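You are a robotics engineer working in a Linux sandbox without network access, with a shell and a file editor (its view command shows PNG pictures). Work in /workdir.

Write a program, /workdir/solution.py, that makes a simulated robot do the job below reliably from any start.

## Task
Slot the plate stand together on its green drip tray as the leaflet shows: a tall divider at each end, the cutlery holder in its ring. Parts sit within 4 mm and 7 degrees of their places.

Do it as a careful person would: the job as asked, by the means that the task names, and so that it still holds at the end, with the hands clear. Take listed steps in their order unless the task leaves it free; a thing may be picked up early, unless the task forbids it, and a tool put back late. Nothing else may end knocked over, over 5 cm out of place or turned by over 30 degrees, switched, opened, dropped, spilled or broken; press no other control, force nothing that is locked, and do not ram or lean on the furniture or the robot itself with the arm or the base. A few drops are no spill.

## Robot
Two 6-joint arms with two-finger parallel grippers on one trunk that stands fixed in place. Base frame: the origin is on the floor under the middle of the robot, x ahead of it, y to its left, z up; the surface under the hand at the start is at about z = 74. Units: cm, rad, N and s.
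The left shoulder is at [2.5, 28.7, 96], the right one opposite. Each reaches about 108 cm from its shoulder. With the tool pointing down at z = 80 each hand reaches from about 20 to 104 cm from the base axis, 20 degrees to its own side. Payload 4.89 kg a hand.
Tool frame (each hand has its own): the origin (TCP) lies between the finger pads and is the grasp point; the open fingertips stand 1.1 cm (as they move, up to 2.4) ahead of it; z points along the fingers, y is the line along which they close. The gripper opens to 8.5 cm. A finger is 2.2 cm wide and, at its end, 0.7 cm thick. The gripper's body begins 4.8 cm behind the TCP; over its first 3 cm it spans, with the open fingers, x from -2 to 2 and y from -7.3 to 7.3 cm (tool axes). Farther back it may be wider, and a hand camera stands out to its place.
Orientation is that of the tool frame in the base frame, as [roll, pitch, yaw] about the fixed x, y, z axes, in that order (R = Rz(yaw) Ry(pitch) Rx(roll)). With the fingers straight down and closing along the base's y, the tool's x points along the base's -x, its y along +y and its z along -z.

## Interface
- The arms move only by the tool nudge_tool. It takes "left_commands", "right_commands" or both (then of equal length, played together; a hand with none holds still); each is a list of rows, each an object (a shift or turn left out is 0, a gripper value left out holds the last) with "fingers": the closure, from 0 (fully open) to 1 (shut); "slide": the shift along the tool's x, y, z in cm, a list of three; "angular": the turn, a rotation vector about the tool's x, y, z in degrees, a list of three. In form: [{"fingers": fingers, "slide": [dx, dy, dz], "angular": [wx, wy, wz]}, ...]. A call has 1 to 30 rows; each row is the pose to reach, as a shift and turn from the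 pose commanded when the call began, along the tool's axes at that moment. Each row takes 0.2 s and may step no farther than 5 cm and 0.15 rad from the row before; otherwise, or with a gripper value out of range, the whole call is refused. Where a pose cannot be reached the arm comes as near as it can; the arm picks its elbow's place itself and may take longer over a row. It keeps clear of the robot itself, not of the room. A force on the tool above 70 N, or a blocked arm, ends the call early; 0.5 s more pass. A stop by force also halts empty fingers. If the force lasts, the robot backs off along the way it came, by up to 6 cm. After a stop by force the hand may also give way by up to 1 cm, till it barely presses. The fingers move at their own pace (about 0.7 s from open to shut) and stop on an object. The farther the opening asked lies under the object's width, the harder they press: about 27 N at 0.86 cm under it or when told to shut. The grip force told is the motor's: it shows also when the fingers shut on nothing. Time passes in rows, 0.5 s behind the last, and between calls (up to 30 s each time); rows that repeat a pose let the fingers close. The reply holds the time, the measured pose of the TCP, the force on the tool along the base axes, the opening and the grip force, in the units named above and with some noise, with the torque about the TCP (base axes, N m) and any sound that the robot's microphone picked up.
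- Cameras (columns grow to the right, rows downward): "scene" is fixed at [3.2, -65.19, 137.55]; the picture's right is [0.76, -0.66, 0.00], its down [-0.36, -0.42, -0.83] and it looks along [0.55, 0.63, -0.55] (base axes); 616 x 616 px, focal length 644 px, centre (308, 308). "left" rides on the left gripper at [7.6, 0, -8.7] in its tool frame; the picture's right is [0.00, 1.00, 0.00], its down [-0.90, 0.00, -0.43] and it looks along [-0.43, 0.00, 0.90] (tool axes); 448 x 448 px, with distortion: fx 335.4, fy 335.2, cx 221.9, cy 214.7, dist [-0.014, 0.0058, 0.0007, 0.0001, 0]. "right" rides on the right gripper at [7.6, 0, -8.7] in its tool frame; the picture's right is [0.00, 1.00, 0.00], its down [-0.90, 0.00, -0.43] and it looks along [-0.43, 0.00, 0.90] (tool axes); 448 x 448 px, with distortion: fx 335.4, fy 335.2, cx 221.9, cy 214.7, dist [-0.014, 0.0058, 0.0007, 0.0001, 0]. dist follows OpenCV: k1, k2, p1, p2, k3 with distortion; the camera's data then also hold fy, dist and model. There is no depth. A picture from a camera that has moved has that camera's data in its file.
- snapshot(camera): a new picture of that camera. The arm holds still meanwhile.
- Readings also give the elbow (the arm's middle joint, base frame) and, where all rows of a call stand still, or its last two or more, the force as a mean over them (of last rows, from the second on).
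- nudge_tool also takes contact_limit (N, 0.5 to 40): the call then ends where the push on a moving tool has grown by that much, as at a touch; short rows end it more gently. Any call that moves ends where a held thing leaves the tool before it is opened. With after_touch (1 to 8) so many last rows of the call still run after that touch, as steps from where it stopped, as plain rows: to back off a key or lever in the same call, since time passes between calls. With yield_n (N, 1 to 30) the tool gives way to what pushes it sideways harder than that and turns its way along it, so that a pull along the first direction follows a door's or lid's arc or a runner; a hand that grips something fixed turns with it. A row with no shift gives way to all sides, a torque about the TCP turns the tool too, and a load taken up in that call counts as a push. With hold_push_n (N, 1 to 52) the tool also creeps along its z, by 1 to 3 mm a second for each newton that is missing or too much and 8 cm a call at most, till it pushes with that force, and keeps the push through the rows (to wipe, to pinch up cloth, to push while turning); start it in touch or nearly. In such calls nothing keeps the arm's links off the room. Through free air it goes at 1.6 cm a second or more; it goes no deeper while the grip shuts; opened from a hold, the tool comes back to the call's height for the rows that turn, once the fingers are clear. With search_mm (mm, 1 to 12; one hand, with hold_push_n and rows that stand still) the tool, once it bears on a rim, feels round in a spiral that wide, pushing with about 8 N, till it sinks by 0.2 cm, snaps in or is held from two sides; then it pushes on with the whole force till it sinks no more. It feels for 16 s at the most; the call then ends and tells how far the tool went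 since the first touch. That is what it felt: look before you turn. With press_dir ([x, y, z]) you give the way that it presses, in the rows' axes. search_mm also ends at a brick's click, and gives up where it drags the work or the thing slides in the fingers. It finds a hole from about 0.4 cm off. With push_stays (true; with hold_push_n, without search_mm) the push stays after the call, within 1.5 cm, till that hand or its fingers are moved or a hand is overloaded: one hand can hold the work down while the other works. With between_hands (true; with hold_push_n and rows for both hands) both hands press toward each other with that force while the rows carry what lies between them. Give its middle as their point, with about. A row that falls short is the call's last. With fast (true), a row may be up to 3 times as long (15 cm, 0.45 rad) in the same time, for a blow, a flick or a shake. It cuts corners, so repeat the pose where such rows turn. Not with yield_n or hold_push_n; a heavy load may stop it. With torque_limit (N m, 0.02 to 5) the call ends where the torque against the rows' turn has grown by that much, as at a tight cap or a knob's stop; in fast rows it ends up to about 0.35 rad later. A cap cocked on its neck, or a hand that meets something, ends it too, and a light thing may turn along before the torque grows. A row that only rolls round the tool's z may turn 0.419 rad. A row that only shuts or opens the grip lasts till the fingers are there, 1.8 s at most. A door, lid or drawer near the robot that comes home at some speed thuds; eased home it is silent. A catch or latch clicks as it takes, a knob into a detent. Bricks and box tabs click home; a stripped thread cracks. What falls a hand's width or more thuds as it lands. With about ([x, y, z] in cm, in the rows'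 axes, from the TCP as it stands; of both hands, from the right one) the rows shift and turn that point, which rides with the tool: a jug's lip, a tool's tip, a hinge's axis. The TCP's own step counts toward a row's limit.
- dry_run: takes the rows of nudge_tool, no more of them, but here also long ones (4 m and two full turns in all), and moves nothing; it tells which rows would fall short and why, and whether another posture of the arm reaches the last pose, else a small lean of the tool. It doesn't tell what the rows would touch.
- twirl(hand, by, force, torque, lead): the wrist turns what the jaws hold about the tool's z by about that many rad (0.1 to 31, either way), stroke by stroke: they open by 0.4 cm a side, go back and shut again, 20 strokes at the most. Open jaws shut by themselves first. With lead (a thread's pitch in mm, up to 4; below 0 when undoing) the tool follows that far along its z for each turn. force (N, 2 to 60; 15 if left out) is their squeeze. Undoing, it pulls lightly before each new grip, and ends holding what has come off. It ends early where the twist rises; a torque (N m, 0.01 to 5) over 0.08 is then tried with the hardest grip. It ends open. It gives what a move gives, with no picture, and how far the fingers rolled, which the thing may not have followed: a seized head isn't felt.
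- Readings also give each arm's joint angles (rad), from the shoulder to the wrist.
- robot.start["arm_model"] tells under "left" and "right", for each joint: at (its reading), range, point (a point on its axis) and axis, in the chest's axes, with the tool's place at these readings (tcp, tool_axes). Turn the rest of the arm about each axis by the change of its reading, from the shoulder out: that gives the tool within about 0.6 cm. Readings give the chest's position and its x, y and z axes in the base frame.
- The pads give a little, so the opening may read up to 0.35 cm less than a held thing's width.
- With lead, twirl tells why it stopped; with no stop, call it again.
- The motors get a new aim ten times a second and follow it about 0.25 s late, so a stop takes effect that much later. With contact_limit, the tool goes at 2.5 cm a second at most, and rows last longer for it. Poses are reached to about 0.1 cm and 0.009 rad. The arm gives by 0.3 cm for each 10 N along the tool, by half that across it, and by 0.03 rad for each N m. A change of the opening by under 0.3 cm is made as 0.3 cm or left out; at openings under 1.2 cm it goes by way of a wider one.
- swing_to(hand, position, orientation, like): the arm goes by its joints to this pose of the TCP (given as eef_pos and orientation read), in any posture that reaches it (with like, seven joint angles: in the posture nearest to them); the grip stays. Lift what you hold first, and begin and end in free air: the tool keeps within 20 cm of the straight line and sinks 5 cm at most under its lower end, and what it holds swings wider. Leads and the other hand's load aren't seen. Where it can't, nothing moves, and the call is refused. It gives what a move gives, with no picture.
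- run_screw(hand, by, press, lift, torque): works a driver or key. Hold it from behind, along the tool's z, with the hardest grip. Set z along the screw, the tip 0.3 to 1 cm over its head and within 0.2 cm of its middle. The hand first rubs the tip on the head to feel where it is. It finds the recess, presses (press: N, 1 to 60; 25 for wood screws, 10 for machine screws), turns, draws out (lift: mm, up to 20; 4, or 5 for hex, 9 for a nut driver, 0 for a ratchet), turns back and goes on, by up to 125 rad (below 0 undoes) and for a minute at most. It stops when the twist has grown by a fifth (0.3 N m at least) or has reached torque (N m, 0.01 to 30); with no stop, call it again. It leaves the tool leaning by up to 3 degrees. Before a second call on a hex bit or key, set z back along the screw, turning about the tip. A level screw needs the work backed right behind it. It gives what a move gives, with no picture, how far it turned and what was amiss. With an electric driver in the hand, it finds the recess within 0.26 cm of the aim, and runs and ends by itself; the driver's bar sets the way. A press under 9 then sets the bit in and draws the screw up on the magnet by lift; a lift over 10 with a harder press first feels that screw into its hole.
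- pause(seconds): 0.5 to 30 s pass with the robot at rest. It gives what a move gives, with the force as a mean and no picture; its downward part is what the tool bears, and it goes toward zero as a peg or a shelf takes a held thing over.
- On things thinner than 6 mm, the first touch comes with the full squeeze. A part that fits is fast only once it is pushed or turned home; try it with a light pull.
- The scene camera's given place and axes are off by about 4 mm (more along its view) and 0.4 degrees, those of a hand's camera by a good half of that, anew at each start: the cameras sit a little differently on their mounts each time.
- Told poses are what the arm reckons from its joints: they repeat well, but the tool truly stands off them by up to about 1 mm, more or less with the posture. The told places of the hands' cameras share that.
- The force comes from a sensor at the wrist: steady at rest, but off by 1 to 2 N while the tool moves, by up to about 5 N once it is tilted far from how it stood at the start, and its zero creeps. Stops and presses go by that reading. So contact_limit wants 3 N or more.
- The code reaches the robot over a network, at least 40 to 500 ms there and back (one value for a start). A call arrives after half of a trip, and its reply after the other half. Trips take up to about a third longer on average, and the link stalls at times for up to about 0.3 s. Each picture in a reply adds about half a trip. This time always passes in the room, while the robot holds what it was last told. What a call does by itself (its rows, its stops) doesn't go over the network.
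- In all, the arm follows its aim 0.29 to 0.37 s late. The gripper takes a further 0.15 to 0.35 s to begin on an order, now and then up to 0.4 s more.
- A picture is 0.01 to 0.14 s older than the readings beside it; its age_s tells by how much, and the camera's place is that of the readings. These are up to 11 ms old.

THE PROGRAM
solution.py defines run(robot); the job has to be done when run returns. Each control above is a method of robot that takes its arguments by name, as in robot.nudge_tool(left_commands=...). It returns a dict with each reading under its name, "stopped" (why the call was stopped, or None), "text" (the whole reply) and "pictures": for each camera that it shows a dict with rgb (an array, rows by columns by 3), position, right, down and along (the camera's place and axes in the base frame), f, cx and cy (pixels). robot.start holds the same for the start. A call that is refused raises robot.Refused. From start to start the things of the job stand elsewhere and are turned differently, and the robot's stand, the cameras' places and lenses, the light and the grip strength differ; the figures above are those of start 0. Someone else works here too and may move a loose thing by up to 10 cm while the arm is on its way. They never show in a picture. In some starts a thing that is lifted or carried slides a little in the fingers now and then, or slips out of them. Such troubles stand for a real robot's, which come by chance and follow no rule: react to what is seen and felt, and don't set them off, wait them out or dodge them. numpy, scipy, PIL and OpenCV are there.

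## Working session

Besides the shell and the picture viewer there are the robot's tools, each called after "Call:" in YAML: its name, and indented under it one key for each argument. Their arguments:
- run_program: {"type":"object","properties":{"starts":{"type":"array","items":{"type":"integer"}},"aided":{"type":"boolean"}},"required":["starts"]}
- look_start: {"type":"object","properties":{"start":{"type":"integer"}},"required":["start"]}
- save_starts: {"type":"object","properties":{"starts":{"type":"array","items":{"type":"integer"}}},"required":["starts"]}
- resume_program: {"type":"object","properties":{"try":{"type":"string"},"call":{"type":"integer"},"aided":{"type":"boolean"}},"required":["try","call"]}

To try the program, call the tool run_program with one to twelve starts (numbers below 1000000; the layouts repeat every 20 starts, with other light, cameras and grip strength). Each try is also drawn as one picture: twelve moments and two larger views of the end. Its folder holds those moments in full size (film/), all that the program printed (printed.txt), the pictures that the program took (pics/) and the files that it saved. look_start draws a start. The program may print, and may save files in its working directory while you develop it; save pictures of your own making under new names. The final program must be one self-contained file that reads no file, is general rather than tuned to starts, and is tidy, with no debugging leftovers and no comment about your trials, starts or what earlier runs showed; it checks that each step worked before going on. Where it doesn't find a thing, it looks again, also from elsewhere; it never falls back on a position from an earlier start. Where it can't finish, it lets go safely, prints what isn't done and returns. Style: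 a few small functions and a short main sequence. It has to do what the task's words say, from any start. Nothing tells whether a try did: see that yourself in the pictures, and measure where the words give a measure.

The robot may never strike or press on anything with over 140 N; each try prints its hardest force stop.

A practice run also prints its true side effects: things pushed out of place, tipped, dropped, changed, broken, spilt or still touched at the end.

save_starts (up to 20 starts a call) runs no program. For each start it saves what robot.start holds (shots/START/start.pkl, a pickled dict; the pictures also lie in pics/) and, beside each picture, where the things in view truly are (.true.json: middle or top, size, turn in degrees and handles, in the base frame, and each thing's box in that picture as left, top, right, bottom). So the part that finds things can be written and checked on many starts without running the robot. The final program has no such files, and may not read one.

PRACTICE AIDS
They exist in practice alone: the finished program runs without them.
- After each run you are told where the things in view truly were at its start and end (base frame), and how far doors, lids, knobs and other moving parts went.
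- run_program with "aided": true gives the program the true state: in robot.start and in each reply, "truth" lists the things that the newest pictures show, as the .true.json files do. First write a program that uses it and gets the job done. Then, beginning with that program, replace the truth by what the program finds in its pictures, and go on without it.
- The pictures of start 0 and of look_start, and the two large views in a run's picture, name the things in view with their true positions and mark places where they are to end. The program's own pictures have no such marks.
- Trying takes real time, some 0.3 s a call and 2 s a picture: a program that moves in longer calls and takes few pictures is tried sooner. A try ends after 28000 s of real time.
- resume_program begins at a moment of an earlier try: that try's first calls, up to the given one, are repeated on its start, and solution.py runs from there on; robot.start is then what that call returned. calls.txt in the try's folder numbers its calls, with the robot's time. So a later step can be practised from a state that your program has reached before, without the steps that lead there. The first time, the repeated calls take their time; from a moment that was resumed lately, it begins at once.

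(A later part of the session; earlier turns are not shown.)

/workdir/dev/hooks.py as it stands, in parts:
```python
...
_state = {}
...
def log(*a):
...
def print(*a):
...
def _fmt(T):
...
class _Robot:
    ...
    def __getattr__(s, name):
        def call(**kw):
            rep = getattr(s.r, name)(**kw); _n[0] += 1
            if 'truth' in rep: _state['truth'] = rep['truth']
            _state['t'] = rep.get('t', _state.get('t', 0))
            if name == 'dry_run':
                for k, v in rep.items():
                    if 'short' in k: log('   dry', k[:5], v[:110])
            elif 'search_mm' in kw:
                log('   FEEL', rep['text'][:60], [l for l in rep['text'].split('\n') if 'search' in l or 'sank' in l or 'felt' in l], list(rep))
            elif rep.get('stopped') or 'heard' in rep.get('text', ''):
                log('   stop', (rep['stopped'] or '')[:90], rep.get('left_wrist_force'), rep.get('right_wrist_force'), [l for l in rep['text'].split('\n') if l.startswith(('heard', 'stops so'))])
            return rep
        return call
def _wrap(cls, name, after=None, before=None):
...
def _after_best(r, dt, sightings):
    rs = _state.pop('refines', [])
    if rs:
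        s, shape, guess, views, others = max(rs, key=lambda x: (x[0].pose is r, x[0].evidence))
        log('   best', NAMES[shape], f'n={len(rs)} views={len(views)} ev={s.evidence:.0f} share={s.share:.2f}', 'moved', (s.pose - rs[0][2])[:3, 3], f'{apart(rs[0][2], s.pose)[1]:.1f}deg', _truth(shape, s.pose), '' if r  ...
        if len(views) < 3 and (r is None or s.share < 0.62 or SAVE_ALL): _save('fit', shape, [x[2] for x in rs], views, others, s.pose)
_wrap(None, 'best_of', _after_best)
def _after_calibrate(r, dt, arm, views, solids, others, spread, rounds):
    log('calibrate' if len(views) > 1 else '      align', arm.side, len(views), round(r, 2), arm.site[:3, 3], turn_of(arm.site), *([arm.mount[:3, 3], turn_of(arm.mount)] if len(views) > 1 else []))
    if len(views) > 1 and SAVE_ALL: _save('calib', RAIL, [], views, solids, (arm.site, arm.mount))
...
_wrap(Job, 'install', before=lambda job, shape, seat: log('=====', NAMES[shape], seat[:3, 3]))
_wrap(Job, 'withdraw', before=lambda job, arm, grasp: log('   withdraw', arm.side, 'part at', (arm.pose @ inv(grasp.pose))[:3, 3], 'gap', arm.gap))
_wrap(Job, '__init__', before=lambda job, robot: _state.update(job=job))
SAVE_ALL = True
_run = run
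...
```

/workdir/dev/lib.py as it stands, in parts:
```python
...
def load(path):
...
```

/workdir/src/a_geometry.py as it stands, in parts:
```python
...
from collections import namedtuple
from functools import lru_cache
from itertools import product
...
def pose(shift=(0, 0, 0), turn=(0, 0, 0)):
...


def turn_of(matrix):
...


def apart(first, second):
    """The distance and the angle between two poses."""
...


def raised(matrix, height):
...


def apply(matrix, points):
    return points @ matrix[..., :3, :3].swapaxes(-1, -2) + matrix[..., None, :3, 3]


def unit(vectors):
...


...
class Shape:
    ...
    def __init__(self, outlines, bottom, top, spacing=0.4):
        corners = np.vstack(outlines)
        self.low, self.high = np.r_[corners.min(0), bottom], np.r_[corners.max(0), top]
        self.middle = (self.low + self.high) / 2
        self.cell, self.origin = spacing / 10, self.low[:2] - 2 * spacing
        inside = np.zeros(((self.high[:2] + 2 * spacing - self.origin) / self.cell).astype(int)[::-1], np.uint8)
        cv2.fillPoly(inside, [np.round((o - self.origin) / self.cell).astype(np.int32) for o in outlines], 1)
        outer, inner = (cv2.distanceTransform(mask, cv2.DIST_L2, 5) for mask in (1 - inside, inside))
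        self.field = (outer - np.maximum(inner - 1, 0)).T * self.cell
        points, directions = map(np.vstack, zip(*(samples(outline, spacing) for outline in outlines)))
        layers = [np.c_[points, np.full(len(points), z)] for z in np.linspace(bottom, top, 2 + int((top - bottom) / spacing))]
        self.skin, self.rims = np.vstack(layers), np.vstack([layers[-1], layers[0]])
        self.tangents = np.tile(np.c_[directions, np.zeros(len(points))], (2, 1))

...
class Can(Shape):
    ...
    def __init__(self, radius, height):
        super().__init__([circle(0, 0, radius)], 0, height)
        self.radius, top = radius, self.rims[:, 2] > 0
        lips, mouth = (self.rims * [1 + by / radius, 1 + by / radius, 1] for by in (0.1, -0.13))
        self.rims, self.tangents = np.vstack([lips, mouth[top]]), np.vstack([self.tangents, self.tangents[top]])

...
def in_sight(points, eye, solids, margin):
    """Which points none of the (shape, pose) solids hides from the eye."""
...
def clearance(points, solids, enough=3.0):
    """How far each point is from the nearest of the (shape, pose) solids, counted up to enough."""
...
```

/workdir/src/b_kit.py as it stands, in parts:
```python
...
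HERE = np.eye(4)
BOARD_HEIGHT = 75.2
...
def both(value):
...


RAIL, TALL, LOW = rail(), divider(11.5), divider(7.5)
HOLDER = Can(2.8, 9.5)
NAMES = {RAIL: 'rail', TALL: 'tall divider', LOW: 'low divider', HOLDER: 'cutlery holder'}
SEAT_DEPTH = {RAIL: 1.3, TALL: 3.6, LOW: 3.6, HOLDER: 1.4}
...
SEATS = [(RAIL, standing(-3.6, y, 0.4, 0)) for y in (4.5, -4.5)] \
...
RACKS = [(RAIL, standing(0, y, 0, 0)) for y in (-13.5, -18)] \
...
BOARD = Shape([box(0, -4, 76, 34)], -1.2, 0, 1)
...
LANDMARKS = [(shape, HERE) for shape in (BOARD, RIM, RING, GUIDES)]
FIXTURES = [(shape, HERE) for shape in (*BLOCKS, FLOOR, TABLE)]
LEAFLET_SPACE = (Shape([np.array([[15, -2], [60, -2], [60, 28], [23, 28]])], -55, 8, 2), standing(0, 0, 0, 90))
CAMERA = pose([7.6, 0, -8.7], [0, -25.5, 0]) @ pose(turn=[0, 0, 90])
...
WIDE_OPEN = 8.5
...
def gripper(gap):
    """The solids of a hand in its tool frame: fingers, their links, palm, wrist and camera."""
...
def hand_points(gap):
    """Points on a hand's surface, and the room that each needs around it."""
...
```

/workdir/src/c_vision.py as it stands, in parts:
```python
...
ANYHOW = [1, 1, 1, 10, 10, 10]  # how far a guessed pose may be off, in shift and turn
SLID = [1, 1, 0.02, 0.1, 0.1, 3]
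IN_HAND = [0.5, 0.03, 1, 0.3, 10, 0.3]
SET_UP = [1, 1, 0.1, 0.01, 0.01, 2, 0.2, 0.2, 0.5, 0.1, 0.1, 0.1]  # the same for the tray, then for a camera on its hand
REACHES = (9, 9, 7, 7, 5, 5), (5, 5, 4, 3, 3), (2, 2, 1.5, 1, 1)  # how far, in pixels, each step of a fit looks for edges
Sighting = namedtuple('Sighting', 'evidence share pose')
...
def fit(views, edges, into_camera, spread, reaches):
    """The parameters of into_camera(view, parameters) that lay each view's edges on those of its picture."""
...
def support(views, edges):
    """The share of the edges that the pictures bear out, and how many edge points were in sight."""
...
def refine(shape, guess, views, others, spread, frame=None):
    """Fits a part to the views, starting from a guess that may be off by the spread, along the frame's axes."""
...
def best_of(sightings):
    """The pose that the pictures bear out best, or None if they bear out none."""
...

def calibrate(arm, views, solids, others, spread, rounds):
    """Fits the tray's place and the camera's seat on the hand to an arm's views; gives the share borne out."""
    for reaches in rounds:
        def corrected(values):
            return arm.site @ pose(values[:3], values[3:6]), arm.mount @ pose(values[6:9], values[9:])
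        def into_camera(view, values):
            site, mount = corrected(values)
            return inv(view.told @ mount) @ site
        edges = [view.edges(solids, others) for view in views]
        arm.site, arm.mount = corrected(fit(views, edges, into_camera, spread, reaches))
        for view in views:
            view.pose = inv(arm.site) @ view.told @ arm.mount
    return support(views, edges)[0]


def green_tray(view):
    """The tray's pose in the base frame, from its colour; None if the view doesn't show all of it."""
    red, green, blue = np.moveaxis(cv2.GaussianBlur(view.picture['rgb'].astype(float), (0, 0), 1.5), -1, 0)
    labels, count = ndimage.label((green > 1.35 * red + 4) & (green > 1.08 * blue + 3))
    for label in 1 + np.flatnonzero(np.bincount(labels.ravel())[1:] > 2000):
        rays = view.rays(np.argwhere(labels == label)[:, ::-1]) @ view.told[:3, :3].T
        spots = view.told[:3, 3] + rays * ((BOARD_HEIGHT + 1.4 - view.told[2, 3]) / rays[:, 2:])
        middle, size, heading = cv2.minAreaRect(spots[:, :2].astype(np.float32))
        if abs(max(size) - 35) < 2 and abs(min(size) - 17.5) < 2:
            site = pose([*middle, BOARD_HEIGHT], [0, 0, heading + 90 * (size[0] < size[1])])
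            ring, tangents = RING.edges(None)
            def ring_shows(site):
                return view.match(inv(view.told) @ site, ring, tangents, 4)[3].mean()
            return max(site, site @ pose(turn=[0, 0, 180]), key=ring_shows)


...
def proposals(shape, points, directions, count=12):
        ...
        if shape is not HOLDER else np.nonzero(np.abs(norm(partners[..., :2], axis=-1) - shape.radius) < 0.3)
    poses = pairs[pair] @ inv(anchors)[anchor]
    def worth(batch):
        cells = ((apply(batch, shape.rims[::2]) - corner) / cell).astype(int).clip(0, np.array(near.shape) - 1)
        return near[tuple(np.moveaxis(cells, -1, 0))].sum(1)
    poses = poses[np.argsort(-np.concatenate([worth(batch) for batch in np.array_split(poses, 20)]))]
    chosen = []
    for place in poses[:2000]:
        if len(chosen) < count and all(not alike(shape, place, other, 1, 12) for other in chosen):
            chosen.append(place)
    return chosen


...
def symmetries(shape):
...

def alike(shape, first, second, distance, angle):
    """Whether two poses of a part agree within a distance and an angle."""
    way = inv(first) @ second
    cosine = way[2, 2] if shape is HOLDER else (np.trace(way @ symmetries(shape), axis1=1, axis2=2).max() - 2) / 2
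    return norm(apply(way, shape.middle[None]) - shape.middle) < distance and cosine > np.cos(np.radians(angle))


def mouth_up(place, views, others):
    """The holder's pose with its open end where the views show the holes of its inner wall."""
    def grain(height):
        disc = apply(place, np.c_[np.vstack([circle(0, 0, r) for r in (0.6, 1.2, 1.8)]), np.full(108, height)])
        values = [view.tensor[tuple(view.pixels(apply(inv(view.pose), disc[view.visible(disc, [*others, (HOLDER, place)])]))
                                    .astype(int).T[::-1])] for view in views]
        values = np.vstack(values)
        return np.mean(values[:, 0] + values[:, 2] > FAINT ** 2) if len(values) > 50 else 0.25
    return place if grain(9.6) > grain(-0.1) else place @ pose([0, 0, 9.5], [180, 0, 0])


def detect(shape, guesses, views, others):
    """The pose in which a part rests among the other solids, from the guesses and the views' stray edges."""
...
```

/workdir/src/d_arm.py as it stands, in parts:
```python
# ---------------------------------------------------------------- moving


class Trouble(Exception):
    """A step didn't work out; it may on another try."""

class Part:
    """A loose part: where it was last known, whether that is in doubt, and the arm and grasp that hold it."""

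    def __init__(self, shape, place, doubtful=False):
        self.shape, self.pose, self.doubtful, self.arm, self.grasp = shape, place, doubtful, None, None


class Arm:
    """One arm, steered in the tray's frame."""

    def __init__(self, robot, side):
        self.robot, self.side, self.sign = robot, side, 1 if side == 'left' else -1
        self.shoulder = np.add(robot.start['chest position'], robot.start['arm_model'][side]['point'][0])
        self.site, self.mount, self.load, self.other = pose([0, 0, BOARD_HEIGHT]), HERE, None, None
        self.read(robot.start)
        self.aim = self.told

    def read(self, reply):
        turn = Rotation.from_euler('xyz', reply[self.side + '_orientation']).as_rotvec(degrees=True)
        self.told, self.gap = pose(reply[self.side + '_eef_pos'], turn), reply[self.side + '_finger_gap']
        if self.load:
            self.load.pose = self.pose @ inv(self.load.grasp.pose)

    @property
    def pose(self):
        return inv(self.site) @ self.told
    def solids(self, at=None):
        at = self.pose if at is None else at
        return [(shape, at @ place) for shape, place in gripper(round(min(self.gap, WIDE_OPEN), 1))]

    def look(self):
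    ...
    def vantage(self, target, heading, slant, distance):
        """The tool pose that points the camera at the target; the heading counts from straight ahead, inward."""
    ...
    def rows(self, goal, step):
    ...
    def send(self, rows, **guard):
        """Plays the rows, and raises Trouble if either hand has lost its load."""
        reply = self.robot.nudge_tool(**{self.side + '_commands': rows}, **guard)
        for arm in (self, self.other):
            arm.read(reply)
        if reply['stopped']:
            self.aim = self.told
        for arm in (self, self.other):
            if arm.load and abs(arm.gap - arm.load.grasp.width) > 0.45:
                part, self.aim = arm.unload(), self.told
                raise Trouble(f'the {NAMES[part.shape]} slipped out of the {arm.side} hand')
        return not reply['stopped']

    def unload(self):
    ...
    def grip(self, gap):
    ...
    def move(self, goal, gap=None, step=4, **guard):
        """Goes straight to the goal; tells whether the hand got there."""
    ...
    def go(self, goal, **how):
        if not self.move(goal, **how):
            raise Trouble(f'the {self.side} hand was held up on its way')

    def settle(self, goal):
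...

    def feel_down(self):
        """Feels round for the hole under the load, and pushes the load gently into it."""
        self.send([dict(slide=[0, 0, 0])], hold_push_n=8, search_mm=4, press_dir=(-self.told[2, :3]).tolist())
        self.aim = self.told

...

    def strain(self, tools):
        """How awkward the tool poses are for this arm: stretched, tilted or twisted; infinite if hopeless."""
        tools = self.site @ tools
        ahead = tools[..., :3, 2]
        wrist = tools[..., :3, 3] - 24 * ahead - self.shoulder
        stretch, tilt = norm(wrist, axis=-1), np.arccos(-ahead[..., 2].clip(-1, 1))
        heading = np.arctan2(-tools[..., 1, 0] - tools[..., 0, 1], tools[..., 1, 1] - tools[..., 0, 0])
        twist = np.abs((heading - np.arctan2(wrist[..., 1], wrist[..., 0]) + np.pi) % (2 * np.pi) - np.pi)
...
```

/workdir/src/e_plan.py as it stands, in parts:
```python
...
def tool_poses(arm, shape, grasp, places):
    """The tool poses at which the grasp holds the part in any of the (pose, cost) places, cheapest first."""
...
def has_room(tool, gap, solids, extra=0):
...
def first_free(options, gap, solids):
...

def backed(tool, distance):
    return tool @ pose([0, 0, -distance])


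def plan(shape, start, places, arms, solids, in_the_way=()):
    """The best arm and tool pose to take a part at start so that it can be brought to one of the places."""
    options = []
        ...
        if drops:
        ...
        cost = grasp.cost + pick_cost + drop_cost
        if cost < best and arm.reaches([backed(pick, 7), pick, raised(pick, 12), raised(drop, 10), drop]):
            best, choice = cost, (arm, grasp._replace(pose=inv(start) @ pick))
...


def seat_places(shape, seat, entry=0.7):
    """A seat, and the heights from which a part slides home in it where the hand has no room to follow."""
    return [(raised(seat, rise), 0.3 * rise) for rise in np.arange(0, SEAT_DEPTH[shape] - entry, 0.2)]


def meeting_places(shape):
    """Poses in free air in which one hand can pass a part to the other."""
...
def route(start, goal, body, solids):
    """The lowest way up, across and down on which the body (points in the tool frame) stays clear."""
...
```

View /workdir/m0.png

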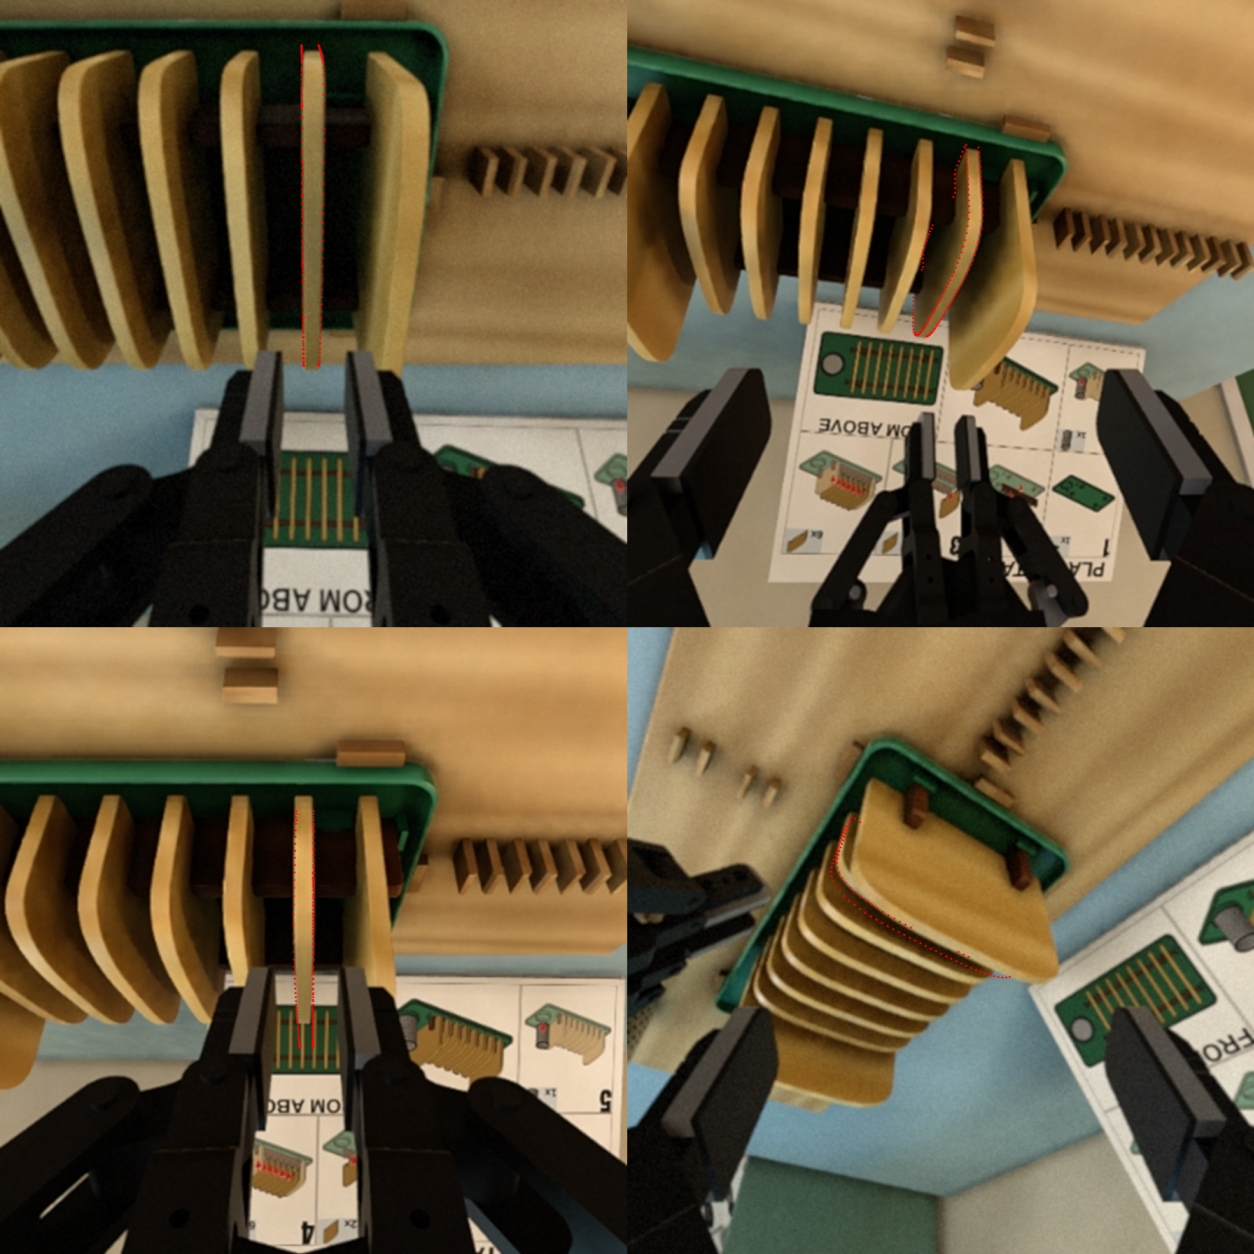

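```bash
cd /workdir && cat > src/f_job.py <<'EOF'
# ---------------------------------------------------------------- the job

# Where a camera looks from when it searches: heading, slant and distance.
OUTLOOKS = [(-60, 35, 40), (-10, 48, 42), (0, 12, 46), (40, 48, 40), (100, 32, 38), (60, 20, 27),
            (15, 32, 30), (-30, 52, 36), (70, 52, 36), (-30, 25, 38)]
ATTEMPTS = 12


class Job:
    """The two arms, the parts, and what is done with them."""

    def __init__(self, robot):
        self.arms = self.left, self.right = Arm(robot, 'left'), Arm(robot, 'right')
        self.left.other, self.right.other = self.right, self.left
        self.parts = [Part(shape, place) for shape, place in RACKS] + [Part(HOLDER, HERE, doubtful=True)]

    def known(self, without=None):
        return [(part.shape, part.pose) for part in self.parts if part is not without and not part.doubtful]

    def scenery(self, without=None):
        return self.known(without) + LANDMARKS + FIXTURES

    def obstacles(self, without=None):
        return self.scenery(without) + [LEAFLET_SPACE]

    def filled(self, seat):
        return any(part.pose is seat for part in self.parts)

    # Getting about

    def travel(self, arm, goal, gap=None, descend=True):
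        """Takes a hand and its load to the goal, or over it, clear of everything known."""
        twist = arm.twist(arm.pose)
        if abs(twist - arm.twist(goal)) > 165 and abs(twist) > 20:
            self.travel(arm, spun(arm.pose, -twist), descend=False)
        body = np.vstack([hand_points(opening)[0][::3] for opening in (arm.gap, gap or arm.gap)])
        if arm.load:
            body = np.vstack([body, apply(inv(arm.load.grasp.pose), arm.load.shape.rims)])
        unknown = [(BOARD, pose([0, 0, 15]))] if any(part.doubtful for part in self.parts) else []
        up, over = route(arm.pose, goal, body, self.obstacles(arm.load) + arm.other.solids() + unknown)
        for stop, opening in ((up, None), (over, gap), (goal if descend else over, gap)):
            if not arm.is_at(stop, opening):
                arm.go(stop, gap=opening, step=2.5 if arm.load else 4)

    def park(self, *arms):
        for arm in arms:
            aside = pose([48, arm.site[1, 3] + 48 * arm.sign, 106], [0, 180, 0])
            if not arm.load:
                self.travel(arm, inv(arm.site) @ aside, WIDE_OPEN)

    def visit(self, arm, tools, count):
        """Pictures from the first few of the tool poses that a free hand can get to."""
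        views, solids = [], self.obstacles() + arm.other.solids()
        for tool in tools:
            if len(views) < count and arm.strain(tool) < np.inf and has_room(tool, WIDE_OPEN, solids, 2) \
                    and arm.reaches([tool]):
                with suppress(OutOfReach):
                    self.travel(arm, tool, WIDE_OPEN)
                    views.append(arm.look())
        return views

    def look_round(self, arm, target):
        self.park(arm.other)
        return self.visit(arm, [arm.vantage(target, *outlook) for outlook in OUTLOOKS], 6)

    def look_closely(self, part, place, arm, watcher, headings, count):
        """Pictures of a part from the hand that is at it, and from where the watcher sees most of it."""
        rims, solids, closing = apply(place, part.shape.rims), self.scenery(part) + watcher.other.solids(), arm.pose[:3, 1]
        def shown(tool):
            eye = (tool @ CAMERA)[:3, 3]
            return in_sight(rims, eye, solids, 0).mean() * (0.3 + abs(unit(eye - rims.mean(0)) @ closing))
        tools = [watcher.vantage(rims.mean(0), heading, slant, 34) for heading in headings for slant in (35, 55)]
        own = [arm.look()]
        more = self.visit(watcher, sorted(tools, key=shown, reverse=True), count)
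        seated = [(other.shape, other.pose) for other in self.parts if other.seated]
        for hand, views in ([(arm, own + more)] if watcher is arm else [(arm, own), (watcher, more)]):
            calibrate(hand, views, seated + LANDMARKS, self.scenery(), NUDGED, REACHES[1:])
        return own + more

    # Finding things

    def find_tray(self):
        for arm, side, ahead in [(self.right, y, x) for x in (52, 66) for y in (-8, -25, 8)] + [(self.left, 25, 58)]:
            for hand in self.arms:
                hand.site = pose([0, 0, BOARD_HEIGHT])
                hand.move(raised(hand.pose, max(30 - hand.pose[2, 3], 0)), gap=WIDE_OPEN)
            arm.other.move(pose([48, 50 * arm.other.sign, 32], [0, 180, 0]))
            arm.move(pose([ahead, side, 42], [0, 180, 0]))
            site = green_tray(arm.look())
            if site is not None:
                return site
        raise Trouble('the green tray was not found')

    def survey(self):
        """Finds the tray, sets both cameras right on it, and looks for the loose parts around it."""
        self.left.site = self.right.site = self.find_tray()
        all_views = []
        for arm in (self.right, self.left):
            views = self.look_round(arm, arm.site[:3, :3].T @ [-5, 16 * arm.sign, 2])
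            if len(views) < 3 or not calibrate(arm, views, self.known() + LANDMARKS, FIXTURES, SET_UP, REACHES):
                raise Trouble(f'the {arm.side} camera could not make out the tray')
            for part in self.parts:
                if part.doubtful:
                    part.seen_at(detect(part.shape, [], views, self.scenery()))
            all_views += views
        for part in self.parts:
            if not part.doubtful and not part.seated:
                part.seen_at(best_of([refine(part.shape, part.pose, all_views, self.scenery(part), SLID)]))

    def search(self, part):
        """Looks for a part from all sides: where it was last known, then all over the board."""
        last = apply(part.pose, part.shape.middle[None])[0] * [1, 1, 0]
        guesses = [place for shape, place in RACKS + SEATS if shape is part.shape and norm(place[:2, 3] - last[:2]) < 2]
        spots = sorted(([x, y, 0] for x in (-34, -12, 12, 34) for y in (-14, 6)), key=lambda spot: norm(spot - last))
        for spot in np.array([last, *spots]) + [0, 0, 4]:
            arm = min(self.arms, key=lambda arm: norm(apply(arm.site, spot[None]) - arm.shoulder))
            views = self.look_round(arm, spot)
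            if support(views, [view.edges(LANDMARKS, self.scenery()) for view in views])[0] < 0.3:
                self.survey()
            else:
                part.seen_at(detect(part.shape, guesses, views, self.scenery()))
            if not part.doubtful:
                return
        raise Trouble(f'a {NAMES[part.shape]} was not found')

    def check_grasp(self, part):
        """Measures with both cameras how the part really lies in the fingers."""
        arm = part.arm
        views = self.look_closely(part, part.pose, arm, arm.other, (25, 45, 65, 85), 1)
        slips = [arm.pose @ pose([0, 0, slide], [0, turn, 0]) @ inv(arm.pose) for slide in (0, 1) for turn in (0, *both(14))]
        held = arm.pose @ inv(part.grasp.pose)
        place = best_of(refine(part.shape, slip @ held, views, self.scenery(part), IN_HAND, arm.pose) for slip in slips)
        if place is not None:
            part.pose, part.grasp = place, part.grasp._replace(pose=inv(place) @ arm.pose)
        self.park(arm.other)

    # Handling parts

    def take(self, part, arm, grasp):
        """Grips a part where it lies, after a last look at it, or takes it from the other hand."""
        giver = part.arm
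        self.travel(arm, backed(part.pose @ grasp.pose, HOVER), grasp.opening)
        if not giver:
            seen = best_of([refine(part.shape, part.pose, [arm.look()], self.scenery(part), SLID)])
            part.doubtful = seen is None or mismatch(part.shape, part.pose, seen) > 0.8
            if part.doubtful:
                raise Trouble(f'the {NAMES[part.shape]} is not where it was')
            part.pose = seen
        tool = part.pose @ grasp.pose
        arm.settle(backed(tool, HOVER))
        reached = arm.move(tool, step=0.5, contact_limit=6)
        if reached:
            arm.settle(tool)
        if not (reached and arm.grip(0) and abs(arm.gap - grasp.width) < 0.4):
            part.doubtful = not giver
            arm.withdraw(grasp)
            raise Trouble(f'the {NAMES[part.shape]} could not be gripped')
        passed, arm.load, part.arm, part.grasp = part.grasp, part, arm, grasp
        if giver:
            giver.load = None
            giver.withdraw(passed)
            self.park(giver)

    def lift(self, part):
        """Draws a gripped part out of what it rests in, along the freest line."""
        arm, solids, normal = part.arm, self.scenery(part), part.pose[:3, 2]
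        body = np.vstack([apply(part.pose, part.shape.rims), apply(arm.pose, hand_points(arm.gap)[0])])
        def freedom(way):
            return clearance(body + way * np.arange(1, 6)[:, None, None], solids, 0.3).min() + 0.3 * way[2]
        way = max(unit(np.array([[0, 0, 1], [0, 0, 1.01] - normal * normal[2], -arm.pose[:3, 2]])), key=freedom)
        arm.go(pose(4 * way) @ arm.pose, step=0.5, contact_limit=15)

    def pick_up(self, part, seat):
        """Lifts a part in a grasp that suits its seat, or else in one from which the other hand can take it."""
        self.park(*self.arms)
        choice = plan(part.shape, part.pose, seat_places(part.shape, seat, spare=0.45), self.arms, self.obstacles(part)) \
            or plan(part.shape, part.pose, meeting_places(part.shape), self.arms, self.obstacles(part))
        if not choice:
            part.doubtful = True
            raise Trouble(f'neither hand can get at the {NAMES[part.shape]}')
        self.take(part, *choice)
        self.lift(part)

    def hand_over(self, part, seat):
        """Passes a part to the other hand, in a grasp that suits its seat."""
        giver, solids, places = part.arm, self.obstacles(part), seat_places(part.shape, seat, spare=0.45)
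        def taking(tool):
            return plan(part.shape, tool @ inv(part.grasp.pose), places, [giver.other], solids, giver.solids(tool))
        self.park(giver.other)
        for _, tool in tool_poses(giver, part.shape, part.grasp, meeting_places(part.shape))[:12]:
            if has_room(tool, part.grasp.opening, solids, 2) and giver.reaches([tool]) and taking(tool):
                self.travel(giver, tool)
                self.check_grasp(part)
                choice = taking(giver.pose)
                if choice:
                    return self.take(part, *choice)
        raise Trouble(f'the {NAMES[part.shape]} could not be passed to the other hand')

    def destination(self, part, seat):
        """The best tool pose from which the hand, holding the part as it does, can leave it in the seat."""
        options = tool_poses(part.arm, part.shape, part.grasp, seat_places(part.shape, seat))
        return first_free(options, part.grasp.opening, self.obstacles(part))[1]

    def insert(self, part, seat):
        """Lowers a held part into its seat, lets go once it has entered, and looks where it came to rest."""
        arm, mouth = part.arm, seat[2, 3] + SEAT_DEPTH[part.shape]
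        for measured in (False, True):
            tool = self.destination(part, seat)
            if tool is None:
                raise Trouble(f'the {NAMES[part.shape]} has turned in the fingers')
            over = raised(tool, mouth + 1.6 - (tool @ inv(part.grasp.pose))[2, 3])
            self.travel(arm, over, descend=measured)
            if not measured:
                self.check_grasp(part)
        arm.settle(over)
        arm.move(tool, step=0.35, contact_limit=5)
        if part.pose[2, 3] > mouth - 0.5:
            arm.feel_down()
        if part.pose[2, 3] > mouth - 0.5:
            arm.go(over, step=1)
            raise Trouble(f'the {NAMES[part.shape]} did not enter its seat')
        arm.withdraw(arm.unload().grasp)
        views = self.look_closely(part, seat, arm, arm, (-70, -35, 0, 35, 70), 2)
        part.seen_at(best_of(refine(part.shape, guess, views, self.scenery(part), ANYHOW) for guess in (seat, part.pose)))

    def advance(self, shape, seat):
        """Does the next thing towards filling a seat: a search if a part is astray, else a try with a part."""
        astray = [part for part in self.parts if part.doubtful]
        if astray:
            return self.search(astray[0])
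        loose = [part for part in self.parts if part.shape is shape and not part.seated]
        part = min(loose, key=lambda part: (not part.arm, part.racked))
        if not part.arm:
            self.pick_up(part, seat)
        if self.destination(part, seat) is None:
            self.hand_over(part, seat)
        self.insert(part, seat)

    def install(self, shape, seat):
        """Fills one seat, trying again after slips and misses."""
        for _ in range(ATTEMPTS):
            try:
                if not self.filled(seat):
                    self.advance(shape, seat)
            except Trouble as trouble:
                print(f'{trouble}; trying again')
        if not self.filled(seat):
            raise Trouble(f'a {NAMES[shape]} could not be seated')

    def finish(self):
        """Sets down anything that is still held, takes the hands away and tells what is left undone."""
        for arm in self.arms:
            with suppress(Trouble, arm.robot.Refused):
                if arm.load:
                    arm.move(raised(arm.pose, -arm.pose[2, 3]), step=0.5, contact_limit=5)
                    arm.withdraw(arm.unload().grasp)
                self.park(arm)
        missing = [NAMES[shape] for shape, seat in SEATS if not self.filled(seat)]
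        print('Not in place: ' + ', '.join(missing) if missing else 'The plate stand is complete.')


def run(robot):
    job = Job(robot)
    try:
        job.survey()
        for shape, seat in SEATS:
            job.install(shape, seat)
    except (Trouble, robot.Refused) as trouble:
        print(f'Giving up: {trouble}')
    job.finish()
EOF
python - <<'EOF'
def sub(path, old, new, count=1):
    s=open(path).read()
    assert old in s, (path, old)
    open(path,'w').write(s.replace(old,new,count))
g='src/a_geometry.py'
sub(g,"from functools","from contextlib import suppress\nfrom functools")
sub(g,'''def apply(''','''def spun(matrix, angle):
    """The pose turned about the vertical through its origin."""
    return pose(matrix[:3, 3], [0, 0, angle]) @ pose(turn=turn_of(matrix))


def apply(''')
sub(g,"        self.middle = (self.low + self.high) / 2\n","        self.middle, self.marks = (self.low + self.high) / 2, np.array(list(product(*zip(self.low, self.high))))\n")
sub(g,"        self.radius, top = radius, self.rims[:, 2] > 0\n","        self.radius, self.marks, top = radius, np.array([[0, 0, 0], [0, 0, height]]), self.rims[:, 2] > 0\n")
v='src/c_vision.py'
s=open(v).read()
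i,j=s.index('def alike('),s.index('def mouth_up')
s=s[:i]+'''def mismatch(shape, first, second):
    """How far a part's corners lie apart in two poses; a difference in height counts double."""
    ways = apply(first @ symmetries(shape), shape.marks) - apply(second, shape.marks)
    return norm(ways * [1, 1, 2], axis=-1).max(1).min()


'''+s[j:]
i,j=s.index('def calibrate('),s.index('def green_tray')
s=s[:i]+'''def calibrate(arm, views, solids, others, spread, rounds):
    """Fits the tray's place and the camera's seat on the hand to an arm's views, if they bear the solids out."""
    site, mount = arm.site, arm.mount
    def corrected(values):
        return site @ pose(values[:3], values[3:6]), mount @ pose(values[6:9], values[9:])
    def into_camera(view, values):
        new_site, new_mount = corrected(values)
        return inv(view.told @ new_mount) @ new_site
    for reaches in rounds:
        edges = [view.edges(solids, others) for view in views]
        site, mount = corrected(fit(views, edges, into_camera, spread, reaches))
        for view in views:
            view.pose = inv(site) @ view.told @ mount
    share, count = support(views, edges)
    agreed = share > 0.5 and count > 80
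    if agreed:
        arm.site, arm.mount = site, mount
    for view in views:
        view.pose = inv(arm.site) @ view.told @ arm.mount
    return agreed


'''+s[j:]
open(v,'w').write(s)
sub(v,"all(not alike(shape, place, other, 1, 12) for other in chosen)","all(mismatch(shape, place, other) > 2 for other in chosen)")
sub(v,"REACHES = ","NUDGED = [0.2, 0.2, 1e-4, 1e-4, 1e-4, 0.03] + [1e-4] * 6\nREACHES = ")
k='src/b_kit.py'
a='src/d_arm.py'
sub(a,'''class Part:''','''class OutOfReach(Trouble):
    """An arm stopped short of a pose without touching anything."""


class Part:''')
sub(a,'''self.grasp = shape, place, doubtful, None, None
''','''self.grasp = shape, place, doubtful, None, None

    def nearest(self, places):
        """The one among the (shape, pose) places in which the part sits, if any."""
        return next((place for shape, place in places if shape is self.shape and mismatch(shape, place, self.pose) < 1.2), None)

    def seen_at(self, place):
        self.doubtful = place is None
        if not self.doubtful:
            self.pose = place
            seat = self.nearest(SEATS)
            self.pose = place if seat is None else seat

    @property
    def seated(self):
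        return any(self.pose is seat for _, seat in SEATS)

    @property
    def racked(self):
        return self.nearest(RACKS) is not None
''')
sub(a,"        self.told, self.gap = pose(reply[self.side + '_eef_pos'], turn), reply[self.side + '_finger_gap']\n","        self.told, self.gap = pose(reply[self.side + '_eef_pos'], turn), round(reply[self.side + '_finger_gap'], 1)\n")
sub(a,"gripper(round(min(self.gap, WIDE_OPEN), 1))","gripper(self.gap)")
sub(a,'''        if reply['stopped']:
            self.aim = self.told
''','''        self.stopped = reply['stopped']
        if self.stopped:
            self.aim = self.told
''')
sub(a,"        return not reply['stopped']\n","        return not self.stopped\n")
sub(a,"        self.aim = self.told\n\n    def read","        self.aim, self.stopped = self.told, None\n\n    def read")
sub(a,'''            raise Trouble(f'the {self.side} hand was held up on its way')
''','''            raise (Trouble if self.stopped else OutOfReach)(f'the {self.side} hand was held up on its way')

    def is_at(self, goal, gap=None):
        distance, angle = apart(goal, self.pose)
        return distance < 0.1 and angle < 1 and (gap is None or abs(self.gap - gap) < 0.3)
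''')
sub(a,'''    def feel_down''','''    def withdraw(self, grasp):
        self.grip(grasp.opening)
        self.go(backed(self.pose, HOVER), step=1.5)

    def feel_down''')
s=open(a).read()
i=s.index('    def strain')
s=s[:i]+'''    def wrist(self, tools):
        """Where the wrist is, from the shoulder, along the base's axes."""
        return (self.site @ tools @ [0, 0, -24, 1])[..., :3] - self.shoulder

    def twist(self, tools):
        """How far the hand is turned about the vertical, from the way in which the arm points."""
        wrist, tools = self.wrist(tools), self.site @ tools
        heading = np.arctan2(-tools[..., 1, 0] - tools[..., 0, 1], tools[..., 1, 1] - tools[..., 0, 0])
        return (np.degrees(heading - np.arctan2(wrist[..., 1], wrist[..., 0])) + 180) % 360 - 180

    def strain(self, tools):
        """How awkward the tool poses are for this arm: stretched, tilted or twisted; infinite if hopeless."""
        stretch, twist = norm(self.wrist(tools), axis=-1), np.radians(self.twist(tools))
        tilt = np.arccos(-tools[..., 2, 2].clip(-1, 1))
        cost = 0.01 * stretch + 0.3 * np.maximum(stretch - 86, 0) + tilt * (0.6 + 0.6 * tilt) + 0.1 * twist ** 2
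        return np.where((stretch < 90) & (tilt < 1.7) & (np.abs(twist) < 2.7), cost, np.inf)


'''
s=s.replace("# ---------------------------------------------------------------- moving\n","# ---------------------------------------------------------------- moving\n\nHOVER = 7.5  # how far back from a grasp the hand waits\n")
open(a,'w').write(s)
p='src/e_plan.py'
sub(p,'''def backed(tool, distance):
    return tool @ pose([0, 0, -distance])


''','')
sub(g,'''def spun(''','''def backed(tool, distance):
    return tool @ pose([0, 0, -distance])


def spun(''')
sub(p,"backed(pick, 7)","backed(pick, HOVER)")
sub(p,"entry=0.7","spare=0")
sub(p,"SEAT_DEPTH[shape] - entry","SEAT_DEPTH[shape] - 0.7 - spare")
h='dev/hooks.py'
s=open(h).read()
i,j=s.index("            elif 'search_mm'"),s.index("            return rep")
s=s[:i]+'''            else:
                odd = {k: str(v)[:150] for k, v in rep.items() if not k.startswith(('left_', 'right_', 'chest', 'left joints', 'right joints')) and k not in ('text', 't', 'truth', 'pictures') and v}
                if 'changed by as much' in odd.get('stopped', ''): odd['stopped'] = 'touch'
                if odd or 'search_mm' in kw: log('   FEEL' if 'search_mm' in kw else '   note', odd)
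'''+s[j:]
s=s.replace("_wrap(Job, 'withdraw', before=lambda job, arm, grasp:","_wrap(Arm, 'withdraw', before=lambda arm, grasp:")
s=s.replace("round(r, 2)","r").replace("if len(views) > 1 else '      align'","if len(views) > 3 else '      align'").replace("if len(views) > 1","if len(views) > 3").replace("if len(views) < 3 and","if len(views) < 4 and")
s=s.replace("    log('calibrate' if","    if len(views) > 3 or not r: log('calibrate' if")
s=s.replace("SAVE_ALL = True","SAVE_ALL = False")
open(h,'w').write(s)
EOF
cat > dev/drops.py <<'EOF'


# ======== development: deliberate drops ========
import random as _rnd
DROP = dict(prob={RAIL: 0.4, TALL: 0.4, LOW: 0.3, HOLDER: 0.7})
_send = Arm.send
def _dropping_send(self, rows, **guard):
    rng = _state.setdefault('rng', _rnd.Random(int(abs(self.robot.start['right_eef_pos'][0] * 1000 + self.robot.start['pictures']['scene']['rgb'].sum()))))
    part = self.load
    if part and 'search_mm' not in guard and len(rows) > 1:
        if not hasattr(part, '_drop'):
            part._drop = rng.random() < DROP['prob'][part.shape]
            part._after = rng.uniform(2, 42)
            log('   drop plan', part._drop, round(part._after, 1))
        length = norm(rows[-1]['slide'])
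        if part._drop and length > part._after:
            part._drop = False
            k = int(len(rows) * part._after / length)
            _send(self, rows[:k] + [rows[min(k + i, len(rows) - 1)] | dict(fingers=1 - min(self.gap + 0.6, 8.5) / WIDE_OPEN) for i in range(4)][:30 - k]) if False else None
            rep = self.robot.nudge_tool(**{self.side + '_commands': (rows[:k] + [rows[min(k + i, len(rows) - 1)] | dict(fingers=1 - min(self.gap + 0.7, 8.5) / WIDE_OPEN) for i in range(3)])[:30]})
            self.read(rep); self.aim = self.told
            log('DROP', NAMES[part.shape], _fmt(part.pose))
            self.robot.pause(seconds=0.7)
            return _send(self, [dict(fingers=1)])
        part._after -= length
    return _send(self, rows, **guard)
Arm.send = _dropping_send
_install = Job.install
def _going_on(self, shape, seat):
    try:
        _install(self, shape, seat)
    except Trouble as t:
        print('FAILED', t)
        raise
Job.install = _going_on
EOF
sed -i '/if False else None/d' dev/drops.py
dev/build.sh hooks
```

```text
1152 solution.py
```

Call:
run_program:
  starts: [1,3,7,11]
  aided: true

```text
start 1: the program ran to its end; ended at 658 s after 395 calls; force stops 0; side effects: none; picture: runs/014_start1/film.png
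truly, at the start (base frame, cm): slotted rail middle [60.3, 3.0, 77.4], turned -90.0 degrees; slotted rail middle [55.8, 3.0, 77.4], turned -90.0 degrees; low divider middle [71.8, 39.0, 78.9], turned -90.0 degrees; low divider middle [71.8, 36.0, 78.9], turned -90.0 degrees; low divider middle [71.8, 33.0, 78.9], turned -90.0 degrees; low divider middle [71.8, 30.0, 78.9], turned -90.0 degrees; low divider middle [71.8, 27.0, 78.9], turned -90.0 degrees; low divider middle [71.8, 24.0, 78.9], turned -90.0 degrees; tall divider middle [75.8, -19.5, 80.9], turned -90.0 degrees; tall divider middle [75.8, -24.0, 80.9], turned -90.0 degrees; cutlery holder middle [63.1, -19.7, 79.9], turned 84.0 degrees; plate stand board middle [69.8, 3.0, 75.9], turned -90.0 degrees; drip tray middle [73.8, 3.0, 76.1], turned -90.0 degrees
truly, at the end (base frame, cm): slotted rail middle [78.3, 6.6, 77.8], turned -90.0 degrees; slotted rail middle [69.3, 6.6, 77.8], turned -90.0 degrees; low divider middle [73.8, 14.1, 80.1], turned -90.0 degrees; low divider middle [73.8, 11.1, 80.1], turned -90.0 degrees; low divider middle [73.8, 8.1, 80.1], turned -90.0 degrees; low divider middle [73.8, 5.0, 80.1], turned -90.0 degrees; low divider middle [73.8, 2.1, 80.1], turned -90.0 degrees; low divider middle [73.8, -0.9, 80.1], turned -90.0 degrees; tall divider middle [73.7, 17.1, 82.1], turned -90.0 degrees; tall divider middle [73.8, -4.0, 82.1], turned -90.0 degrees; cutlery holder middle [73.9, -10.4, 80.3], turned 139.0 degrees
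The plate stand is complete.

start 3: the program ran to its end; ended at 669 s after 401 calls; force stops 0; side effects: none; picture: runs/014_start3/film.png
truly, at the start (base frame, cm): slotted rail middle [55.3, -7.0, 77.4], turned -90.0 degrees; slotted rail middle [50.8, -7.0, 77.4], turned -90.0 degrees; low divider middle [66.8, 29.0, 78.9], turned -90.0 degrees; low divider middle [66.8, 26.0, 78.9], turned -90.0 degrees; low divider middle [66.8, 23.0, 78.9], turned -90.0 degrees; low divider middle [66.8, 20.0, 78.9], turned -90.0 degrees; low divider middle [66.8, 17.0, 78.9], turned -90.0 degrees; low divider middle [66.8, 14.0, 78.9], turned -90.0 degrees; tall divider middle [70.8, -29.5, 80.9], turned -90.0 degrees; tall divider middle [70.8, -34.0, 80.9], turned -90.0 degrees; cutlery holder middle [50.2, -36.7, 79.9], turned 149.0 degrees; plate stand leaflet middle [100.8, 16.1, 87.3], turned -104.0 degrees; plate stand board middle [64.8, -7.0, 75.9], turned -90.0 degrees; drip tray middle [68.8, -7.0, 76.1], turned -90.0 degrees
truly, at the end (base frame, cm): slotted rail middle [73.4, -3.4, 77.8], turned -90.0 degrees; slotted rail middle [64.3, -3.4, 77.8], turned -90.0 degrees; low divider middle [68.8, 4.1, 80.1], turned -90.0 degrees; low divider middle [68.9, 1.1, 80.1], turned -90.0 degrees; low divider middle [68.8, -1.9, 80.1], turned -90.0 degrees; low divider middle [68.8, -4.9, 80.1], turned -90.0 degrees; low divider middle [68.8, -7.9, 80.1], turned -90.0 degrees; low divider middle [68.8, -10.9, 80.1], turned -90.0 degrees; tall divider middle [68.8, 7.1, 82.1], turned -90.0 degrees; tall divider middle [68.9, -13.9, 82.1], turned -90.0 degrees; cutlery holder middle [68.8, -20.4, 80.3], turned -155.0 degrees
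The plate stand is complete.

start 7: the program ran to its end; ended at 313 s after 196 calls; force stops 0; side effects: none; picture: runs/014_start7/film.png
truly, at the start (base frame, cm): slotted rail middle [55.3, -17.0, 77.4], turned -90.0 degrees; slotted rail middle [50.8, -17.0, 77.4], turned -90.0 degrees; low divider middle [66.8, 19.0, 78.9], turned -90.0 degrees; low divider middle [66.8, 16.0, 78.9], turned -90.0 degrees; low divider middle [66.8, 13.0, 78.9], turned -90.0 degrees; low divider middle [66.8, 10.0, 78.9], turned -90.0 degrees; low divider middle [66.8, 7.0, 78.9], turned -90.0 degrees; low divider middle [66.8, 4.0, 78.9], turned -90.0 degrees; tall divider middle [70.8, -39.5, 80.9], turned -90.0 degrees; tall divider middle [70.8, -44.0, 80.9], turned -90.0 degrees; cutlery holder middle [52.9, -44.9, 79.9], turned -14.0 degrees; plate stand board middle [64.8, -17.0, 75.9], turned -90.0 degrees; drip tray middle [68.8, -17.0, 76.1], turned -90.0 degrees
truly, at the end (base frame, cm): slotted rail middle [59.0, -16.4, 76.7], turned -90.0 degrees; slotted rail middle [50.8, -17.0, 77.4], turned -90.0 degrees; low divider middle [66.8, 19.0, 78.9], turned -90.0 degrees; low divider middle [66.8, 16.0, 78.9], turned -90.0 degrees; low divider middle [66.8, 13.0, 78.9], turned -90.0 degrees; low divider middle [66.8, 10.0, 78.9], turned -90.0 degrees; low divider middle [66.8, 7.0, 78.9], turned -90.0 degrees; low divider middle [66.8, 4.0, 78.9], turned -90.0 degrees; tall divider middle [70.8, -39.5, 80.9], turned -90.0 degrees; tall divider middle [70.8, -44.0, 80.9], turned -90.0 degrees; cutlery holder middle [52.9, -44.9, 79.9], turned -14.0 degrees
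the rail slipped out of the right hand; trying again
neither hand can get at the rail; trying again
neither hand can get at the rail; trying again
neither hand can get at the rail; trying again
neither hand can get at the rail; trying again
neither hand can get at the rail; trying again
Giving up: a rail could not be seated
Not in place: rail, rail, tall divider, tall divider, low divider, low divider, low divider, low divider, low divider, low divider, cutlery holder

start 11: the program ran to its end; ended at 719 s after 382 calls; force stops 0; side effects: none; picture: runs/014_start11/film.png
truly, at the start (base frame, cm): slotted rail middle [65.3, -12.0, 77.4], turned -90.0 degrees; slotted rail middle [60.8, -12.0, 77.4], turned -90.0 degrees; low divider middle [76.8, 24.0, 78.9], turned -90.0 degrees; low divider middle [76.8, 21.0, 78.9], turned -90.0 degrees; low divider middle [76.8, 18.0, 78.9], turned -90.0 degrees; low divider middle [76.8, 15.0, 78.9], turned -90.0 degrees; low divider middle [76.8, 12.0, 78.9], turned -90.0 degrees; low divider middle [76.8, 9.0, 78.9], turned -90.0 degrees; tall divider middle [80.8, -34.5, 80.9], turned -90.0 degrees; tall divider middle [80.8, -39.0, 80.9], turned -90.0 degrees; cutlery holder middle [63.9, -44.2, 79.9], turned -161.0 degrees; plate stand board middle [74.8, -12.0, 75.9], turned -90.0 degrees; drip tray middle [78.8, -12.0, 76.1], turned -90.0 degrees
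truly, at the end (base frame, cm): slotted rail middle [83.3, -8.4, 77.8], turned -90.0 degrees; slotted rail middle [74.3, -8.4, 77.8], turned -90.0 degrees; low divider middle [78.8, -0.9, 80.1], turned -90.0 degrees; low divider middle [78.8, -3.9, 80.1], turned -90.0 degrees; low divider middle [78.8, -6.9, 80.1], turned -90.0 degrees; low divider middle [78.8, -9.9, 80.1], turned -90.0 degrees; low divider middle [78.8, -12.9, 80.1], turned -90.0 degrees; low divider middle [78.8, -15.9, 80.1], turned -90.0 degrees; tall divider middle [78.8, 2.1, 82.1], turned -90.0 degrees; tall divider middle [78.8, -18.9, 82.1], turned -90.0 degrees; cutlery holder middle [78.7, -25.3, 80.3], turned -100.0 degrees
The plate stand is complete.
```

```bash
cd /workdir && cat > dev/brief.sh <<'EOF'
#!/bin/bash
# brief.sh log [from-pattern]
sed -n "/${2:-.}/,\$p" $1 | sed -e 's/divider//g; s/cutlery //; s/array//g; s/np.float64//g; s/  */ /g; s/ yaw.*tilt/ tilt/' | uniq | cut -c1-${W:-200}
EOF
chmod +x dev/brief.sh; dev/brief.sh runs/014_start7/log.txt '=====' | grep -v dry | head -20; grep -c dry runs/014*/log.txt; grep -h -e note -e FEEL -e align runs/014_start{1,3,11}/log.txt | grep -v "{'stopped': 'touch'}" | cut -c1-260
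```

```text
[49 66s] ===== rail [-3.6 4.5 0.4]
[52 74s] plan rail ('right', 'w', 1.0, 'tip', ([0. , 0.8, 0. ]), 'z', ([-0., 0., -1.]), 'x', ([ 1., 0., -0.]), 0.05) 0.2s
[55 80s] best rail n=1 views=1 ev=68 share=0.82 moved [ 0.05 0.02 -0. ] 0.1deg ERR [ 0.06 0.07 -0.08] tilt 0 
[60 92s] note {'stopped': 'stopped in row 5 (right hand): the held thing left the tool; the commanded pose is now the measured one', 'stopped in row 5 (right hand)': 'the held thing left the tool; the
[60 92s] PRINT the rail slipped out of the right hand; trying again
[80 117s] best rail n=12 views=6 ev=836 share=0.81 moved [-0.26 0.32 -0.86] 10.4deg ERR [-0.01 0.12 -0.04] tilt 59 
[80 117s] detect rail 6 views [ -0.62 -11.71 0.38] [ 0. 173. 50.] ERR [-0.01 0.12 -0.04] tilt 59 4.1s
[82 127s] plan rail None 1.6s
[82 127s] PRINT neither hand can get at the rail; trying again
[103 155s] best rail n=12 views=6 ev=810 share=0.79 moved [-0.07 0.34 -0.92] 9.4deg ERR [ 0.02 0.12 -0.04] tilt 59 
[103 155s] detect rail 6 views [ -0.62 -11.69 0.37] [ -0. -173. -50.] ERR [ 0.02 0.12 -0.04] tilt 59 4.2s
[105 165s] plan rail None 1.5s
[105 165s] plan rail None 1.6s
[105 165s] PRINT neither hand can get at the rail; trying again
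[125 191s] best rail n=12 views=6 ev=852 share=0.79 moved [ 0.01 0.12 -0.73] 178.5deg ERR [ 0.03 0.12 -0.03] tilt 59 
[125 191s] detect rail 6 views [ -0.62 -11.67 0.39] [ -0. -173. -50.] ERR [ 0.03 0.12 -0.03] tilt 59 4.0s
[127 201s] plan rail None 1.5s
[127 201s] PRINT neither hand can get at the rail; trying again
[149 230s] best rail n=12 views=6 ev=844 share=0.79 moved [-0.22 0.29 -0.72] 8.5deg ERR [ 0.03 0.12 -0.02] tilt 59 
[149 230s] detect rail 6 views [ -0.61 -11.67 0.38] [ -0. -173. -50.] ERR [ 0.03 0.12 -0.02] tilt 59 4.1s
runs/014_start1/log.txt:0
runs/014_start11/log.txt:0
runs/014_start3/log.txt:0
runs/014_start7/log.txt:0
[90 138s]       align left 1 False [73.87  3.13 75.23] [  0.01  -0.01 -90.16]
[170 273s]       align right 3 False [73.85  2.86 75.06] [  0.01   0.02 -89.83]
[223 369s]    note {'stopped': 'touch', 'stopped in row 12 (left hand)': "the force on the tool changed by as much as was asked; the commanded pose now lies on the row's line, as far along as the tool got"}
[253 420s]    note {'stopped': 'touch', 'stopped in row 13 (left hand)': "the force on the tool changed by as much as was asked; the commanded pose now lies on the row's line, as far along as the tool got"}
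[285 474s]    note {'stopped': 'touch', 'stopped in row 12 (left hand)': "the force on the tool changed by as much as was asked; the commanded pose now lies on the row's line, as far along as the tool got"}
[378 629s]       align right 1 False [73.99  2.86 75.06] [  0.01   0.02 -89.86]
[383 641s]    note {'stopped': 'touch', 'stopped in row 10 (right hand)': "the force on the tool changed by as much as was asked; the commanded pose now lies on the row's line, as far along as the tool got"}
[63 90s]       align right 1 False [68.83 -7.12 75.03] [  0.01   0.   -89.96]
[93 141s]       align right 1 False [68.79 -7.15 75.03] [  0.01   0.   -89.93]
[258 430s]    note {'stopped': 'touch', 'stopped in row 13 (left hand)': "the force on the tool changed by as much as was asked; the commanded pose now lies on the row's line, as far along as the tool got"}
[322 539s]    note {'stopped': 'touch', 'stopped in row 12 (left hand)': "the force on the tool changed by as much as was asked; the commanded pose now lies on the row's line, as far along as the tool got"}
[389 652s]    note {'stopped': 'touch', 'stopped in row 10 (right hand)': "the force on the tool changed by as much as was asked; the commanded pose now lies on the row's line, as far along as the tool got"}
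[83 143s]       align right 1 False [ 78.71 -11.98  75.07] [  0.01   0.   -89.98]
```

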